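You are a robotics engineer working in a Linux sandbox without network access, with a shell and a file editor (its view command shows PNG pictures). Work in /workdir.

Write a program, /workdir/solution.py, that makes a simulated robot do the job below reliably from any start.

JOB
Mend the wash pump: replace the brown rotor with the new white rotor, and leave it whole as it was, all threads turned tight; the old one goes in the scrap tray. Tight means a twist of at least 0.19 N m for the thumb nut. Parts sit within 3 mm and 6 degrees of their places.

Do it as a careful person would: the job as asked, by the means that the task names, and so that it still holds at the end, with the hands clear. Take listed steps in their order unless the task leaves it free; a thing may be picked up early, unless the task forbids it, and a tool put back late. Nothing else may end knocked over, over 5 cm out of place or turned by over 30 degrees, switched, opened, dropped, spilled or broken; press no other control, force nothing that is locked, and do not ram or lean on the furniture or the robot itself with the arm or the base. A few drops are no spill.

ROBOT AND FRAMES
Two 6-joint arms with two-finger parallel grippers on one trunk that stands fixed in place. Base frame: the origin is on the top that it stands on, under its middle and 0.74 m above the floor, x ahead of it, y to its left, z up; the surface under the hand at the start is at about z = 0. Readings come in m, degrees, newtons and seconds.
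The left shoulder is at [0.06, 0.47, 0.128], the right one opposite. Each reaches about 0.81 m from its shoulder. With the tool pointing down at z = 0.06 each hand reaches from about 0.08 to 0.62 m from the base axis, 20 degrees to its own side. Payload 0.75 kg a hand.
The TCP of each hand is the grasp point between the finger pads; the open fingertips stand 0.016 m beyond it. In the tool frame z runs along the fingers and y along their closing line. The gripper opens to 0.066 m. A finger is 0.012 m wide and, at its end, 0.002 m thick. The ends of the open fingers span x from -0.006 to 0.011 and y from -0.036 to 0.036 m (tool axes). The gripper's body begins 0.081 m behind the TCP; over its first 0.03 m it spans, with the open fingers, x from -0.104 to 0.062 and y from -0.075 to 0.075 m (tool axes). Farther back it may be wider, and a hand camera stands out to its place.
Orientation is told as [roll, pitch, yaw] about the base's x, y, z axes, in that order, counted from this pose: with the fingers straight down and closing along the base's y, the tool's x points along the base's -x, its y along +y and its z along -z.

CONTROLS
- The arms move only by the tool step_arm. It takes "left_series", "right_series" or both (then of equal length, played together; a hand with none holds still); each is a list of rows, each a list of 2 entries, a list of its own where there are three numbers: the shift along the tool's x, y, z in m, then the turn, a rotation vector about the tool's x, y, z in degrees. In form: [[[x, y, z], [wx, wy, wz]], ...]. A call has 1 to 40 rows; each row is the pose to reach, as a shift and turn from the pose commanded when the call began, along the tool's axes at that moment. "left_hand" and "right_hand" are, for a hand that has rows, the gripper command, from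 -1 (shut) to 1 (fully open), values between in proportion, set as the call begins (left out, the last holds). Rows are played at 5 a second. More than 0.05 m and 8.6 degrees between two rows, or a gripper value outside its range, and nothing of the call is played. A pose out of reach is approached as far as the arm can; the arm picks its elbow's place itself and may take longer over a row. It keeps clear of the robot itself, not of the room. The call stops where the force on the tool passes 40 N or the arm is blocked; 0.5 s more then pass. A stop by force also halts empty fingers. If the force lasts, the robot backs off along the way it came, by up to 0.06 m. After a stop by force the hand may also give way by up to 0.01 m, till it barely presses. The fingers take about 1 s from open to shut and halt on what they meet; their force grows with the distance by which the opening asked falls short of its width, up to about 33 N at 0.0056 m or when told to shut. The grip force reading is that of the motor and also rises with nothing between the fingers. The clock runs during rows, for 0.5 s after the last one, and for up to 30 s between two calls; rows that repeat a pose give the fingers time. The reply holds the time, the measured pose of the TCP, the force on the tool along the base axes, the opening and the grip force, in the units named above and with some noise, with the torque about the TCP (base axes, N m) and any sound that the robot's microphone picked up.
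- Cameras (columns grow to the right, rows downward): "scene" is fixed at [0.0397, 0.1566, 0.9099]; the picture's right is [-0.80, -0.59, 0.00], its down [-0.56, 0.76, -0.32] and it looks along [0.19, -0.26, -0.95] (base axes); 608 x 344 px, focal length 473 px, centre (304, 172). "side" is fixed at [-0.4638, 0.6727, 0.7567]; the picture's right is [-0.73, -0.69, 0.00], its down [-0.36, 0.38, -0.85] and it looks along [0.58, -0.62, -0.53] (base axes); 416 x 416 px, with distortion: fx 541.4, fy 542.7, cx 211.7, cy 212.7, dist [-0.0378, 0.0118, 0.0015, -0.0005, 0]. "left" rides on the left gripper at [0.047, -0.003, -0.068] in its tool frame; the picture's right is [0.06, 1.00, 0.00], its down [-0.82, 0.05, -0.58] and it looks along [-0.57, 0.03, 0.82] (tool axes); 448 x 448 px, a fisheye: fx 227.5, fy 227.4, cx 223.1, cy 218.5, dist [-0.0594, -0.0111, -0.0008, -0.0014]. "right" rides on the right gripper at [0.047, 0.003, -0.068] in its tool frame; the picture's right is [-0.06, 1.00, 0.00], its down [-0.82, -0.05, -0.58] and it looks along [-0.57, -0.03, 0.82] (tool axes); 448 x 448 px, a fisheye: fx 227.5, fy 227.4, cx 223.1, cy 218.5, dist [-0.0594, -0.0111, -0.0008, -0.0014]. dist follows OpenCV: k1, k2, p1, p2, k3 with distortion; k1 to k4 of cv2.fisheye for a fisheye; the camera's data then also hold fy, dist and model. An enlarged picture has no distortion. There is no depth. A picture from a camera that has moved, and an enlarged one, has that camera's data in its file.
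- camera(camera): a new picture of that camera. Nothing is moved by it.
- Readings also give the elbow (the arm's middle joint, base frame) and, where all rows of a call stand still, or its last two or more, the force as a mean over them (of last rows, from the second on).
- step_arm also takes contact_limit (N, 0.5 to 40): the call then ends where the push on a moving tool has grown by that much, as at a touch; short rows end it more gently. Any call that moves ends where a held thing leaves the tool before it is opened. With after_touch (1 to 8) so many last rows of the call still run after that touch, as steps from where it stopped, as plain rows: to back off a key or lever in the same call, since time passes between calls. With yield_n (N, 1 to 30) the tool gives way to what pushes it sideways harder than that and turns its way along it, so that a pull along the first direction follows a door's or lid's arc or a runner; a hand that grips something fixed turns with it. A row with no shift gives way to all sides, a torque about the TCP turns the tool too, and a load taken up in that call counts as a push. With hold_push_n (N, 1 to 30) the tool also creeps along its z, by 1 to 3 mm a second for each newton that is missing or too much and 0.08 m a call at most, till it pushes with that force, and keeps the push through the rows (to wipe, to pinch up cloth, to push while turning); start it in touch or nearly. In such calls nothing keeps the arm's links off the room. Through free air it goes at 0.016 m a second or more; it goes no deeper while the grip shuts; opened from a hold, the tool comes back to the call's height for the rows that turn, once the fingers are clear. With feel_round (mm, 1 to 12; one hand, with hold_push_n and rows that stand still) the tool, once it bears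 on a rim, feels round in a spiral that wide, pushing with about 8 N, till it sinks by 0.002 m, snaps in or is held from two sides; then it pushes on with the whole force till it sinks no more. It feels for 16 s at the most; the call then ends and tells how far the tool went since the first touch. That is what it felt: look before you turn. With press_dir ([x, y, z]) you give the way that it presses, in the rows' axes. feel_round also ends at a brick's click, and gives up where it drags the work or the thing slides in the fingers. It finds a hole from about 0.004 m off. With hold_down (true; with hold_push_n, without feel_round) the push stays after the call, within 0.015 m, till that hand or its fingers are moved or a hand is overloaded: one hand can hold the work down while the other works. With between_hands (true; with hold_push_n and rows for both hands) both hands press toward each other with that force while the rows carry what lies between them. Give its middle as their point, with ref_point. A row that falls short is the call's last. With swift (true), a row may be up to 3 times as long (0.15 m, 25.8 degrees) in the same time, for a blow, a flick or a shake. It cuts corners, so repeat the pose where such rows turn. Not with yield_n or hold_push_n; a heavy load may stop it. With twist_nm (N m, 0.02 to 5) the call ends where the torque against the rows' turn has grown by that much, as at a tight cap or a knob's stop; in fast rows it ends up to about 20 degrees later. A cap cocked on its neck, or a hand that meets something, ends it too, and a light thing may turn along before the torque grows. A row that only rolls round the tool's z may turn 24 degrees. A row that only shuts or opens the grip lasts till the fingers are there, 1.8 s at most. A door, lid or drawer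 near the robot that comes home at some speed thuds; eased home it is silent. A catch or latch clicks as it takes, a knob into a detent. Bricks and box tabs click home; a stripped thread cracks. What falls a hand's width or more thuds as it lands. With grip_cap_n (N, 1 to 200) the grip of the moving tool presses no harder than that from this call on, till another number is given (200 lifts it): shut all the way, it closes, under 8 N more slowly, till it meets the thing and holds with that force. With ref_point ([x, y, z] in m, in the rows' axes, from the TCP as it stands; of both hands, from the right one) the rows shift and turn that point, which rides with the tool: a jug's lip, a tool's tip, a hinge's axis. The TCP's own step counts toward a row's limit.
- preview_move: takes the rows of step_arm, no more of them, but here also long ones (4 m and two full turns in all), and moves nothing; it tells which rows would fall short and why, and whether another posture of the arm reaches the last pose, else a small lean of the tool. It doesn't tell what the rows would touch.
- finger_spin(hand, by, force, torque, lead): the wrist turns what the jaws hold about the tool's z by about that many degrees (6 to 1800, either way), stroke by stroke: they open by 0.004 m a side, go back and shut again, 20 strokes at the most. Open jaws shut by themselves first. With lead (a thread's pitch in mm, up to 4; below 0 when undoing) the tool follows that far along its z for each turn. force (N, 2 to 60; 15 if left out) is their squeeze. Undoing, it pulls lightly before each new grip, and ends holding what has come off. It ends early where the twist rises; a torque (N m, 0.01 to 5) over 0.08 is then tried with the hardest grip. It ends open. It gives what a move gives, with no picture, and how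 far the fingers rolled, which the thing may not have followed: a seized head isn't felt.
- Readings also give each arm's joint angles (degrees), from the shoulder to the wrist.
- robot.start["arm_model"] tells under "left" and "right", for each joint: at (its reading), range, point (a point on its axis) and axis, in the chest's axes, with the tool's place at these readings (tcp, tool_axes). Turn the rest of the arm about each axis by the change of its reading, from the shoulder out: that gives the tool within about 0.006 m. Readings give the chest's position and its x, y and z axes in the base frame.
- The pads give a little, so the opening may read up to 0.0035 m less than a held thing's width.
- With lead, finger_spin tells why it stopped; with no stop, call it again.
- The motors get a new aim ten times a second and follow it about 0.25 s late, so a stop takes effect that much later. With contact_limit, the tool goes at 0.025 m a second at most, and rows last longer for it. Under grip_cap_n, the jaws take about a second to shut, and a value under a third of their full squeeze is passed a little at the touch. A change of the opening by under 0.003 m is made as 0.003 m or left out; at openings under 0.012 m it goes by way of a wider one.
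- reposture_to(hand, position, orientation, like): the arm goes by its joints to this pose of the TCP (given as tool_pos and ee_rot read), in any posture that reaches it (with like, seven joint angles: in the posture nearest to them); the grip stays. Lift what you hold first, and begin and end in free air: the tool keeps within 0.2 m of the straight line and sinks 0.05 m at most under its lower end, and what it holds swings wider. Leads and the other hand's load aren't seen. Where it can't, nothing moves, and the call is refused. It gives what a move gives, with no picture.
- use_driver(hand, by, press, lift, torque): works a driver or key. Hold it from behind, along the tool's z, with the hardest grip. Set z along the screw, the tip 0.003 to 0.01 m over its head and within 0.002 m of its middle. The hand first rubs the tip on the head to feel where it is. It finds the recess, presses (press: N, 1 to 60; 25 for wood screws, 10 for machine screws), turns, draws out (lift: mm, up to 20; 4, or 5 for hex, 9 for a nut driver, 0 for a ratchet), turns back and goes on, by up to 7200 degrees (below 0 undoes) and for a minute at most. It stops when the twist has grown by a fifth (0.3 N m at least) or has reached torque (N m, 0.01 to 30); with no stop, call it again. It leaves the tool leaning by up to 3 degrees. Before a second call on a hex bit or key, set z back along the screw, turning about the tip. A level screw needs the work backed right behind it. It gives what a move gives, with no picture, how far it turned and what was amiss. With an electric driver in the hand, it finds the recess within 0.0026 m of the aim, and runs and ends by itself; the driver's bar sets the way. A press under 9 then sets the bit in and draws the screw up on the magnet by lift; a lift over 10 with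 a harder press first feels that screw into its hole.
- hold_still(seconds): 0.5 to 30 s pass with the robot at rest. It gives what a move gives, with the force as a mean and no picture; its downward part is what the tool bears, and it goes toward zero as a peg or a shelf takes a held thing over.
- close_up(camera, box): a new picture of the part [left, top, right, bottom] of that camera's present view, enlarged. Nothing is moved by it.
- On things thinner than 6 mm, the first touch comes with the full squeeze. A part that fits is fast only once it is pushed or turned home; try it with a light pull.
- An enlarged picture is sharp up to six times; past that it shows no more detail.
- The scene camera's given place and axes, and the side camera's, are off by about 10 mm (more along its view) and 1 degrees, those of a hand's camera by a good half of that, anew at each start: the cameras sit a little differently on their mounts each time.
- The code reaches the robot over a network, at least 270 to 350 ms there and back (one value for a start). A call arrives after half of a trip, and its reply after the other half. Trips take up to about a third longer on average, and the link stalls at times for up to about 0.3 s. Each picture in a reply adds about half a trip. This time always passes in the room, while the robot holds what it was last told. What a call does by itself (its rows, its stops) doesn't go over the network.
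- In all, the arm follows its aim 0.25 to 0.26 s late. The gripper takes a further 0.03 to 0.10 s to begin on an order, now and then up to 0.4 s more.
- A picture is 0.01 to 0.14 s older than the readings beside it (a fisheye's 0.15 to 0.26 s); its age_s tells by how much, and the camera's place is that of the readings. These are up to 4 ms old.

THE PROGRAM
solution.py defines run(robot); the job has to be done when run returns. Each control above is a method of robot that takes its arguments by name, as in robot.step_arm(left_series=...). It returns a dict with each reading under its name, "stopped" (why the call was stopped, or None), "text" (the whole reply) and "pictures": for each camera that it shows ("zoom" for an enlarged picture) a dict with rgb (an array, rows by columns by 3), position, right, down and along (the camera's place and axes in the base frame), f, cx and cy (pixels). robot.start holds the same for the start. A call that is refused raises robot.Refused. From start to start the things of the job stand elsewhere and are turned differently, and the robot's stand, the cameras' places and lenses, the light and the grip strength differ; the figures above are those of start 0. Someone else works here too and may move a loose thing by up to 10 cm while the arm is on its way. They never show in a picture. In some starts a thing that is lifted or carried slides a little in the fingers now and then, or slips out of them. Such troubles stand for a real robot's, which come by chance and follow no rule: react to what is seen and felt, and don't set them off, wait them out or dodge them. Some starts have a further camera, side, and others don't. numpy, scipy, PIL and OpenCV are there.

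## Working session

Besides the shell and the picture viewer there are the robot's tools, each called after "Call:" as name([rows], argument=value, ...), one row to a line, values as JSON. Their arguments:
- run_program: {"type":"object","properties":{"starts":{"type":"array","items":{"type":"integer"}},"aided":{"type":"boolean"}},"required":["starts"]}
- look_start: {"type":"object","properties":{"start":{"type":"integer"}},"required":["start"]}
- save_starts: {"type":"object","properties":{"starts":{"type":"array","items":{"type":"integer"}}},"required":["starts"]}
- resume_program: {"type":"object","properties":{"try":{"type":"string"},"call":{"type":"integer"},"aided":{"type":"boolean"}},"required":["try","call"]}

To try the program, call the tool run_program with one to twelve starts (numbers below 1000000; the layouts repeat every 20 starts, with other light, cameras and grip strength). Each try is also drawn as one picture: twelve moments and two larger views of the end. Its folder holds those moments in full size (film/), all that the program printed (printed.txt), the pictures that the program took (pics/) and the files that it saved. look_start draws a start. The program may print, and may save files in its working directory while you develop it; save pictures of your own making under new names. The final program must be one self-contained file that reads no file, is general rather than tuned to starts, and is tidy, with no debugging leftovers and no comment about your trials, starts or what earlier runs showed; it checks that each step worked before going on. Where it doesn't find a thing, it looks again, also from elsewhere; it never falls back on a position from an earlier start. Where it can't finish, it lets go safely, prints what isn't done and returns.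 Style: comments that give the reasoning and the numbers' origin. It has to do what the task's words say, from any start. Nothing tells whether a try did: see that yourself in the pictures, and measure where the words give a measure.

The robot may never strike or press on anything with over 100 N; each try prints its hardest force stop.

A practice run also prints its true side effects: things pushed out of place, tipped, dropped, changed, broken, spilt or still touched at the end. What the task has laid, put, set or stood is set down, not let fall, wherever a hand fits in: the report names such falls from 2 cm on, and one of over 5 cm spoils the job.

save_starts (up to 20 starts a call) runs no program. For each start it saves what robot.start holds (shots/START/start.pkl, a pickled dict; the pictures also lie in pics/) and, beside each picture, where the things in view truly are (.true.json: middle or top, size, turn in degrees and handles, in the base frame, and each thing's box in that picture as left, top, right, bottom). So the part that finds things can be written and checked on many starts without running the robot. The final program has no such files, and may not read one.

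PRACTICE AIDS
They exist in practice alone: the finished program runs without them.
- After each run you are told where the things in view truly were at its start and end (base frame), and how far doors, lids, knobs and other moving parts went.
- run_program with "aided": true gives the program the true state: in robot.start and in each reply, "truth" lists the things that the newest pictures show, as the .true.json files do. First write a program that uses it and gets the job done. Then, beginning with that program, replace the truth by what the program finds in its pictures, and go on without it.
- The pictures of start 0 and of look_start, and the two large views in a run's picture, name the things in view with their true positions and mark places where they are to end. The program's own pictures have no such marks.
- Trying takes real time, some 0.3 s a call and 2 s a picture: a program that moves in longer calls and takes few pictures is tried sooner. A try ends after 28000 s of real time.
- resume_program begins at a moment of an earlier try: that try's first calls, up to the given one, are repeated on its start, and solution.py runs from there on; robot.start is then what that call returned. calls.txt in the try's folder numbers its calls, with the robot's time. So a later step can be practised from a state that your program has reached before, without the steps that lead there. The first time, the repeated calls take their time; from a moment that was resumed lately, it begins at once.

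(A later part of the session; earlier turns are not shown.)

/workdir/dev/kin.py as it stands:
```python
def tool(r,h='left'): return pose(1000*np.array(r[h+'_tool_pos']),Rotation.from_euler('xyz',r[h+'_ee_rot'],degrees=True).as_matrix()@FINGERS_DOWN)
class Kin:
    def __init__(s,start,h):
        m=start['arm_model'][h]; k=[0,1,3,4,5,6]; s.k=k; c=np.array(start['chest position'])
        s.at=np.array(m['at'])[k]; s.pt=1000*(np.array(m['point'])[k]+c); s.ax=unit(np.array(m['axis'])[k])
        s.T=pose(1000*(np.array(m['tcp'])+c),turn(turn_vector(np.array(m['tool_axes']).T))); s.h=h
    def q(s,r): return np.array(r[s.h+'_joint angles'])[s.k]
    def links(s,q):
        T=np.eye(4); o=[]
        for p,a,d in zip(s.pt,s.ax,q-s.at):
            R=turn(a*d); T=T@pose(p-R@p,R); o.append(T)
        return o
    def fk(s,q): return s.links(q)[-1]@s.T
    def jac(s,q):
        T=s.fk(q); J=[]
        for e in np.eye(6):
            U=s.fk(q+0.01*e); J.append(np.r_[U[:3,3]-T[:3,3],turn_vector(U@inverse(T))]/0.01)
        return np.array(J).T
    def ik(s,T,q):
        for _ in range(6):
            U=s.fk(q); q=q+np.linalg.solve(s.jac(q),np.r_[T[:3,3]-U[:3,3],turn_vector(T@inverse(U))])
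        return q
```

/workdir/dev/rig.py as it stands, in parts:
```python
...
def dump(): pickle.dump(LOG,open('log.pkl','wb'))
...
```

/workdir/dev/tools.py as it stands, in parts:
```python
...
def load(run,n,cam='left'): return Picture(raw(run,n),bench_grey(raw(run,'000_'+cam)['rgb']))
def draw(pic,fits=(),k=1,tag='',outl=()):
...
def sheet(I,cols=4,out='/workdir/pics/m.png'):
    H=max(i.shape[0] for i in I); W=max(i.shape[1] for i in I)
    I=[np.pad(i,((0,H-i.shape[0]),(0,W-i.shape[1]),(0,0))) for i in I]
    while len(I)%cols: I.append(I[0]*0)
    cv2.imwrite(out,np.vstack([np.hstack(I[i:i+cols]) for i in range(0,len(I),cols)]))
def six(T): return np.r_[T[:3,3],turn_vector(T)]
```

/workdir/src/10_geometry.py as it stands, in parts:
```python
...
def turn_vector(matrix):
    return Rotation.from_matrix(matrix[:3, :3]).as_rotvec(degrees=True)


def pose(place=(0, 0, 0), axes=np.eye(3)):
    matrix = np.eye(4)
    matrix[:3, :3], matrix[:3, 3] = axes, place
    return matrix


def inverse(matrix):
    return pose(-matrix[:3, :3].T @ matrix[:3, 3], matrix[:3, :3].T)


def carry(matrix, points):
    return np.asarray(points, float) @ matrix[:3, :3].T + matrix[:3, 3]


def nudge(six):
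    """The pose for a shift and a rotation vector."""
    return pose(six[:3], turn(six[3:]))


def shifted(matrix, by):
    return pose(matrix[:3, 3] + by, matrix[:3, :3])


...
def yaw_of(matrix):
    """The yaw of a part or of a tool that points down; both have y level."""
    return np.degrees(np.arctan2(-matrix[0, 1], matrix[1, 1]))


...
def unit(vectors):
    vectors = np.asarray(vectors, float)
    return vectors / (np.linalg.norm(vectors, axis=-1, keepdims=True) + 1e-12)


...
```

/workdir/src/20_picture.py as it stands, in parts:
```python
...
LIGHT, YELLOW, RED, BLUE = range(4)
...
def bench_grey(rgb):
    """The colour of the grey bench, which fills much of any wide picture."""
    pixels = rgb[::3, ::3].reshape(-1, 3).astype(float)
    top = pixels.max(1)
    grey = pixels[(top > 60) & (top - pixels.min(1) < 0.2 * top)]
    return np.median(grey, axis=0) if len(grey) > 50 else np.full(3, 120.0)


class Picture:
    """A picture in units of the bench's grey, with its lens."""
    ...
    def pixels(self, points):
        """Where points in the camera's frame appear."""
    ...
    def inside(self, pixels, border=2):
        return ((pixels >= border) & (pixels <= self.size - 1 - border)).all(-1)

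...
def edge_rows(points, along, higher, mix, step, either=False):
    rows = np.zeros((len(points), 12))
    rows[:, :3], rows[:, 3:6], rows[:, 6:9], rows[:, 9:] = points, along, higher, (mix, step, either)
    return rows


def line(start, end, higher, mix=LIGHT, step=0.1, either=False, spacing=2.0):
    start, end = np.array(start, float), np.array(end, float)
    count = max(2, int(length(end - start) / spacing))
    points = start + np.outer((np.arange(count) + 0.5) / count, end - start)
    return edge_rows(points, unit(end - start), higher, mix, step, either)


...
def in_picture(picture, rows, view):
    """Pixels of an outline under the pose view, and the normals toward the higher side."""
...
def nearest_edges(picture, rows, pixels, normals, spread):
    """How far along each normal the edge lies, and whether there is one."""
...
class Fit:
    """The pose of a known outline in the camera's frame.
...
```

```bash
cd /workdir; cat > dev/t5.py <<'E'
__name__='x'
exec(open('/workdir/dev/t1.py').read()); exec(open('/workdir/dev/kin.py').read())
def robust(p,guess,slack):
    best=None
    for dz in (0,-10,10,-20,20):
        g=shifted(guess,unit(guess[:3,3])*dz)
        f=Fit(p,outline,g,slack,reach=70,spreads=(8,6,6,4,3,2,1.5,1,1))
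        if best is None or f.share>best.share: best=f
        if best.share>0.75: break
    return best
OUT={}
for s,P in ((9,[170,-20,0]),(4,[270,80,0]),(1,[220,30,0]),(8,[270,130,0])):
  run=f'/workdir/runs/007_start{s}'; L=pickle.load(open(run+'/log.pkl','rb')); W=pose(P); st=L[0][2]; off={h:np.eye(4) for h in('left','right')}; nz=0
  for n,k,r in L[1:]:
    if n=='step_arm': last=r
    if n=='close_up':
        nz+=1
        if nz<=4: continue
        h=k['camera']; grey=bench_grey(st['pictures'][h]['rgb']); K=Kin(st,h)
        M=inverse(tool(st,h))@Picture(st['pictures'][h],grey).told
        p=Picture(r['pictures']['zoom'],grey); u=p.told@inverse(M)
        f=robust(p,inverse(p.told@off[h])@W,[15,15,15,4,4,4])
        if f.share<0.6: print('fail',s,nz,f.share); continue
        off[h]=inverse(p.told)@W@inverse(f.view)
        OUT.setdefault((s,h),dict(K=K,M=M,V=[],P=P))['V'].append((K.ik(u,K.q(last)),u,W@inverse(f.view),f.share,f.doubt))
for k,d in OUT.items():
    d['K']=d['K'].__dict__
pickle.dump(OUT,open('dev/views.pkl','wb'))
for k in ((9,'left'),(9,'right')):
  for q,u,c,sh,db in OUT[k]['V']:
    t=c@inverse(OUT[k]['M']); print(u[:3,3].round(),round(yaw_of(u)),round(sh,2),t[:3,3]-u[:3,3],turn_vector(t@inverse(u)))
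E
python3 dev/t5.py
```

```text
fail 8 36 0.5037593984962406
[171. -16. 200.] 0 0.99 [14.03 -5.91 -3.07] [ 2.4  -3.57 -3.59]
[171. -18. 201.] 40 0.96 [15.65  1.76 -2.94] [ 2.46 -2.91 -3.53]
[171. -20. 201.] 80 0.96 [12.2   8.97 -2.95] [ 2.14 -2.35 -3.51]
[171. -19. 200.] 40 0.97 [15.74  2.15 -3.01] [ 2.46 -2.92 -3.54]
[171. -18. 200.] 1 0.99 [14.02 -5.73 -3.17] [ 2.39 -3.51 -3.54]
[171. -19. 200.] -45 0.96 [  6.85 -10.8   -3.76] [ 1.8  -4.   -3.55]
[171. -20. 201.] -90 0.96 [-1.87 -9.22 -4.29] [ 1.05 -3.91 -3.6 ]
[171. -20. 200.] -134 0.97 [-6.94 -1.94 -4.2 ] [ 0.65 -3.36 -3.62]
[171. -21. 144.] -1 0.9 [13.59 -6.6  -3.08] [ 2.42 -3.63 -4.25]
[169.  30. 145.] 0 0.85 [14.83 -6.7  -3.56] [ 2.5  -3.43 -4.71]
[172. -71. 151.] 0 0.93 [12.23 -5.89 -2.73] [ 2.2  -3.54 -3.26]
[110. -20. 143.] 0 0.9 [14.51 -6.88 -2.73] [ 1.97 -3.6  -4.4 ]
[210. -18. 152.] 0 0.97 [13.2  -6.39 -2.75] [ 2.7  -3.65 -4.07]
[175. -17. 270.] 0 0.99 [11.64 -3.53 -4.93] [ 2.33 -2.91 -2.04]
[176. -22. 201.] 1 0.96 [10.95 -2.81 -4.  ] [ 2.28 -2.63 -2.43]
[172. -19. 189.] 0 0.97 [13.22 -7.49 -2.75] [ 2.46 -4.38 -4.15]
[171. -16. 196.] 0 0.93 [11.5  -5.48 -8.58] [ 1.92 -3.6  -4.04]
[173. -20. 189.] 0 0.97 [14.91 -7.47  3.04] [ 2.76 -3.7  -3.3 ]
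[173. 139. 148.] -90 0.86 [-0.14 -8.79 -4.27] [ 1.41 -3.85 -5.22]
[175. 136.  85.] -90 0.92 [-1.32 -9.5  -4.65] [ 1.3  -3.59 -5.96]
[322. 307.  74.] -114 0.65 [-7.61 -2.99 -5.67] [ 2.3  -1.64 -6.09]
[320. 311. 159.] -115 0.89 [-6.99 -1.64 -5.22] [ 2.74 -1.76 -5.14]
[205. 311. 164.] -95 0.92 [-0.97 -3.88 -4.71] [ 2.54 -2.89 -4.95]
[206. 307.  77.] -95 0.78 [-2.11 -5.83 -5.28] [ 2.18 -2.61 -6.12]
[125. 269.  77.] -80 0.84 [ 2.32 -9.5  -4.75] [ 1.25 -3.62 -6.08]
[123. 274. 163.] -80 0.86 [ 4.74 -8.38 -4.  ] [ 1.56 -3.89 -4.89]
[ 232. -204.  199.] 108 0.86 [ 1.77  4.32 -5.34] [-0.28 -3.48  2.72]
[ 233. -200.   94.] 108 0.72 [ 0.59  4.02 -5.18] [-0.1  -3.27  3.75]
[ 299. -152.   90.] 135 0.92 [ 1.99  4.85 -4.63] [-0.67 -3.59  3.67]
[ 301. -152.  191.] 135 0.93 [ 2.02  5.06 -4.93] [-0.8  -3.79  2.61]
[ 123. -160.  196.] 70 0.93 [-2.76  7.38 -5.44] [ 1.48 -3.    2.71]
[ 122. -161.   92.] 71 0.91 [-3.44  6.37 -5.74] [ 1.56 -2.6   3.88]
[ 123. -162.  193.] 70 0.93 [-2.75  7.07 -5.65] [ 1.48 -3.01  2.72]
[137. -92. 198.] 67 0.95 [-3.47  8.3  -5.77] [ 1.44 -2.95  2.59]
[140. -89. 152.] 67 0.92 [-3.9   7.78 -5.59] [ 1.43 -2.89  3.02]
```

```bash
cd /workdir; cat > dev/t6.py <<'E'
exec(open('/workdir/dev/tools.py').read()); exec(open('/workdir/dev/kin.py').read())
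from scipy.optimize import least_squares
OUT=pickle.load(open('dev/views.pkl','rb'))
for k,d in OUT.items():
    K=Kin.__new__(Kin); K.__dict__=d['K']; V=[v for v in d['V'] if v[3]>0.75]
    def pred(x,q,sag):
        dq=x[:6].copy()
        if sag:
            J=K.jac(q); dq[1]+=x[12]*J[2,1]/7; dq[2]+=x[13]*J[2,2]/5
        return K.fk(q+dq)@d['M']@nudge(x[6:12])
    for sag in (0,1):
      def res(x):
        o=[]
        for q,u,c,sh,db in V:
            t=pred(x,q,sag)@inverse(d['M']); c=c@inverse(d['M']); o+=list(t[:3,3]-c[:3,3])+list(turn_vector(t@inverse(c))*3)
        return np.r_[o,x*0.02]
      s=least_squares(res,np.zeros(14)); r=s.fun[:-14].reshape(-1,6)/[1,1,1,3,3,3]
      print(k,sag,s.x,'rms',np.sqrt((r**2).mean(0)))
E
python3 dev/t6.py
```

```text
(9, 'left') 0 [ 0.97  0.38 -0.86 -3.54  1.    0.59 -5.33  3.97 10.15 -0.35 -1.48  3.62  0.    0.  ] rms [0.52 0.69 0.89 0.15 0.15 0.11]
(9, 'left') 1 [ 0.92  1.28 -0.85 -3.46  0.97  0.54 -5.25  4.15  9.37 -0.47 -1.41  3.66  0.65  0.07] rms [0.51 0.57 0.41 0.16 0.12 0.13]
(9, 'right') 0 [ 2.02  0.12  0.31 -3.28 -2.65  0.6   1.72 -3.32  1.45  0.38  0.89 -0.36  0.    0.  ] rms [0.71 0.25 0.33 0.05 0.04 0.04]
(9, 'right') 1 [ 2.02  0.32  0.46 -3.29 -2.64  0.6   1.72 -3.36  1.43  0.37  0.89 -0.35  0.2   0.16] rms [0.72 0.23 0.27 0.07 0.03 0.04]
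(4, 'left') 0 [-0.08  0.27 -0.15 -0.5   0.53  0.09  0.22  0.43 11.69 -0.09  0.51  0.06  0.    0.  ] rms [0.18 0.41 0.32 0.05 0.06 0.02]
(4, 'left') 1 [-0.09  0.51 -0.06 -0.48  0.5   0.07  0.24  0.52 11.45 -0.12  0.53  0.06  0.2   0.08] rms [0.18 0.39 0.25 0.04 0.06 0.02]
(4, 'right') 0 [-0.45 -0.17  0.21  1.85 -0.6   2.74  4.42 -0.25  4.64  0.59  0.83 -0.48  0.    0.  ] rms [0.38 0.31 0.36 0.07 0.04 0.04]
(4, 'right') 1 [-0.46 -0.27  0.78  1.86 -0.51  2.74  4.44 -0.53  5.13  0.61  0.82 -0.48 -0.07  0.62] rms [0.38 0.32 0.29 0.08 0.05 0.04]
(1, 'left') 0 [ 1.1   0.58 -0.07 -3.49  0.03  2.97 -3.71 -1.16 11.7  -0.5   0.28  0.28  0.    0.  ] rms [0.43 0.5  0.61 0.11 0.08 0.07]
(1, 'left') 1 [ 1.07  1.   -0.14 -3.45 -0.    2.94 -3.67 -1.07 11.31 -0.56  0.31  0.29  0.33 -0.06] rms [0.46 0.43 0.49 0.1  0.09 0.07]
(1, 'right') 0 [-1.43  0.15 -0.16  2.11  2.47  0.23  1.34 -0.17  9.8  -0.42  1.43 -0.07  0.    0.  ] rms [0.54 0.51 0.26 0.07 0.05 0.02]
(1, 'right') 1 [-1.43  0.31  0.02  2.11  2.5   0.23  1.33 -0.25  9.76 -0.44  1.42 -0.07  0.14  0.22] rms [0.53 0.51 0.16 0.08 0.05 0.02]
(8, 'left') 0 [ 1.36  0.45 -0.22 -4.26  0.16 -1.68  3.17  2.96 -0.02  0.16  0.97 -0.46  0.    0.  ] rms [0.38 0.53 0.55 0.06 0.08 0.03]
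(8, 'left') 1 [ 1.34  0.95 -0.29 -4.24  0.07 -1.69  3.19  3.18 -0.56  0.12  1.   -0.44  0.49 -0.11] rms [0.4  0.51 0.32 0.07 0.09 0.02]
(8, 'right') 0 [ 0.58  0.06  0.51 -1.95 -0.53  1.79  0.65 -7.68  7.52  0.35 -0.86  0.88  0.    0.  ] rms [0.32 0.27 0.25 0.06 0.1  0.02]
(8, 'right') 1 [ 0.59  0.35  0.18 -1.97 -0.61  1.79  0.63 -7.42  6.73  0.29 -0.86  0.91  0.19 -0.36] rms [0.31 0.27 0.17 0.08 0.09 0.02]
```

```bash
cd /workdir; cat > dev/t7.py <<'E'
exec(open('/workdir/dev/tools.py').read()); exec(open('/workdir/dev/kin.py').read())
from scipy.optimize import least_squares
OUT=pickle.load(open('dev/views.pkl','rb'))
MO={(9,'left'):[-5.25,4.15,9.37,-0.47,-1.41,3.66],(4,'left'):[0.24,0.52,11.45,-0.12,0.53,0.06],(1,'left'):[-3.67,-1.07,11.31,-0.56,0.31,0.29],(8,'left'):[3.19,3.18,-0.56,0.12,1.,-0.44],
(9,'right'):[1.72,-3.36,1.43,0.37,0.89,-0.35],(4,'right'):[4.44,-0.53,5.13,0.61,0.82,-0.48],(1,'right'):[1.33,-0.25,9.76,-0.44,1.42,-0.07],(8,'right'):[0.63,-7.42,6.73,0.29,-0.86,0.91]}
C=OUT[(4,'left')]['M']@nudge(np.array(MO[4,'left'])); print(C[:3,3])
p=load(5,'077')
def tri(obs):
    def res(X): return np.concatenate([p.pixels(carry(inverse(C),[X[0],s*(w/2+X[1])+X[3],X[2]]))-u for s,w,u in obs])
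    s=least_squares(res,[0,0,16,0.]); print(s.x,np.abs(s.fun).max())
tri([(-1,65.9,(62.4,130.6)),(1,65.9,(370,148.6)),(-1,46.1,(110.4,133.4)),(1,46.1,(324.8,146)),(-1,25.9,(158.2,136)),(1,25.9,(279.2,143.6))])
tri([(-1,65.9,(71,172.4)),(1,65.9,(357.3,188.1)),(-1,46.1,(115.7,175)),(1,46.1,(315,186)),(-1,25.9,(160.3,177.5)),(1,25.9,(272.4,183.6))])
G=dict(x1=6,x0=-6,z=16,y=0,ty=2,fx=-0.45,fy=0.04,ox=0.3,oy=0.45,tx=6.0)
def fingers(G,w):
    g=type('g',(),G); R=[]
    for s in(-1,1):
        y=w/2+g.y
        R.append(line((5,s*y,g.z),(-5,s*y,g.z),(0,-s,0),LIGHT,0.1,spacing=0.7))
        a=np.array([g.x0,s*y,g.z]); d=np.array([g.fx,s*g.fy,-1]); R.append(edge_rows(a+np.outer(np.arange(1,22.),d),unit(d),(0,-s,0),LIGHT,0.1))
        a=np.array([g.x1,s*(y+g.ty),g.z]); d=np.array([g.ox,s*g.oy,-1]); R.append(edge_rows(a+np.outer(np.arange(1,22.),d),unit(d),(1,0,0),LIGHT,0.1))
    return np.vstack(R)
D=[]
for (s,h),mo in MO.items():
    L=pickle.load(open(f'runs/007_start{s}/log.pkl','rb')); st=L[0][2]; grey=bench_grey(st['pictures'][h]['rgb']); z=[]
    for n,k,r in L[1:]:
        if n=='step_arm': last=r
        if n=='close_up' and k['camera']==h and len(z)<2: z.append((Picture(r['pictures']['zoom'],grey),1000*last[h+'_width']))
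    D.append(((s,h),OUT[s,h]['M'],OUT[s,h]['M']@nudge(np.array(mo)),z))
X=[np.zeros(6) for d in D]; ks=['x0','x1','y','ty','fx','fy','ox','oy']
for it,sp in enumerate((14,10,6,3,2,1.5)):
    T=[]
    for (key,M,Cm,z),x in zip(D,X):
        for p,w in z:
            r=fingers(G,w); v=inverse(Cm)@nudge(x); px,nm=in_picture(p,r,v); gap,fd=nearest_edges(p,r,px,nm,sp); T.append((px+gap[:,None]*nm,nm,fd&p.inside(px,3)))
    def res(x):
        g=dict(G); g.update(zip(ks,x)); o=[]; i=0
        for j,(key,M,Cm,z) in enumerate(D):
            e=x[len(ks)+6*j:][:6]
            for p,w in z:
                t,nm,k=T[i]; i+=1; o.append(((p.pixels(carry(inverse(Cm)@nudge(e),fingers(g,w)[:,:3]))-t)*nm).sum(1)[k])
            o.append(e/np.array([.3,.3,3,.15,.15,4] if key[1]=='left' else [2,2,5,.5,.5,4])*0.5)
        return np.concatenate(o)
    s=least_squares(res,np.r_[[G[k] for k in ks],np.ravel(X)],loss='soft_l1',f_scale=0.5,max_nfev=12); G.update(zip(ks,s.x)); X=s.x[len(ks):].reshape(-1,6)
print({k:round(float(v),3) for k,v in G.items()},np.median(abs(s.fun)))
I=[]
for (key,M,Cm,z),x in zip(D,X):
    print(key,x,'mount err',six(inverse(M)@inverse(nudge(x))@Cm)); p,w=z[key[1]=='left']; I.append(draw(p,outl=[(inverse(Cm)@nudge(x),fingers(G,w))],tag=key))
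sheet(I)
E
python3 dev/t7.py
```

```text
[ 39.95  -2.45 -59.62]
[ 8.3   0.   14.83 -0.08] 0.4801055664502485
[-1.6  -0.1  14.74 -0.04] 0.7150764796834039
{'x1': 8.135, 'x0': -1.825, 'z': 16.0, 'y': 0.015, 'ty': 1.951, 'fx': -0.358, 'fy': 0.097, 'ox': 0.201, 'oy': 0.427, 'tx': 6.0} 0.10252282677828445
(9, 'left') [-0.01 -0.56 -0.46 -0.07 -0.01  4.13] mount err [-7.36  4.3  10.02 -0.42  0.92  0.25]
(4, 'left') [ 0.13 -0.09 -1.07 -0.08 -0.11  0.12] mount err [ 0.32  0.16 12.4  -0.    0.54 -0.08]
(1, 'left') [-0.14 -0.31 -1.59 -0.08 -0.11  0.49] mount err [-3.63 -1.91 12.55 -0.45  0.53 -0.15]
(8, 'left') [ 0.03 -0.32 -0.77 -0.04 -0.07 -1.59] mount err [4.79 2.98 0.17 0.19 0.06 0.84]
(9, 'right') [-1.35  2.13 -1.03 -0.16 -0.1  -0.93] mount err [ 0.51 -4.83  1.56  0.46  0.22  0.32]
(4, 'right') [ 1.75  0.69 -0.1  -0.06 -0.25 -1.09] mount err [4.75 1.26 6.3  0.85 0.13 0.38]
(1, 'right') [-0.18 -3.37 -0.88  0.02 -0.16 -0.47] mount err [ 5.02 -0.83 10.29 -0.29  1.15  0.32]
(8, 'right') [ 0.4  -1.43 -2.36  0.2  -0.28  1.25] mount err [ 0.83 -8.15  8.79  0.58  0.   -0.01]
```

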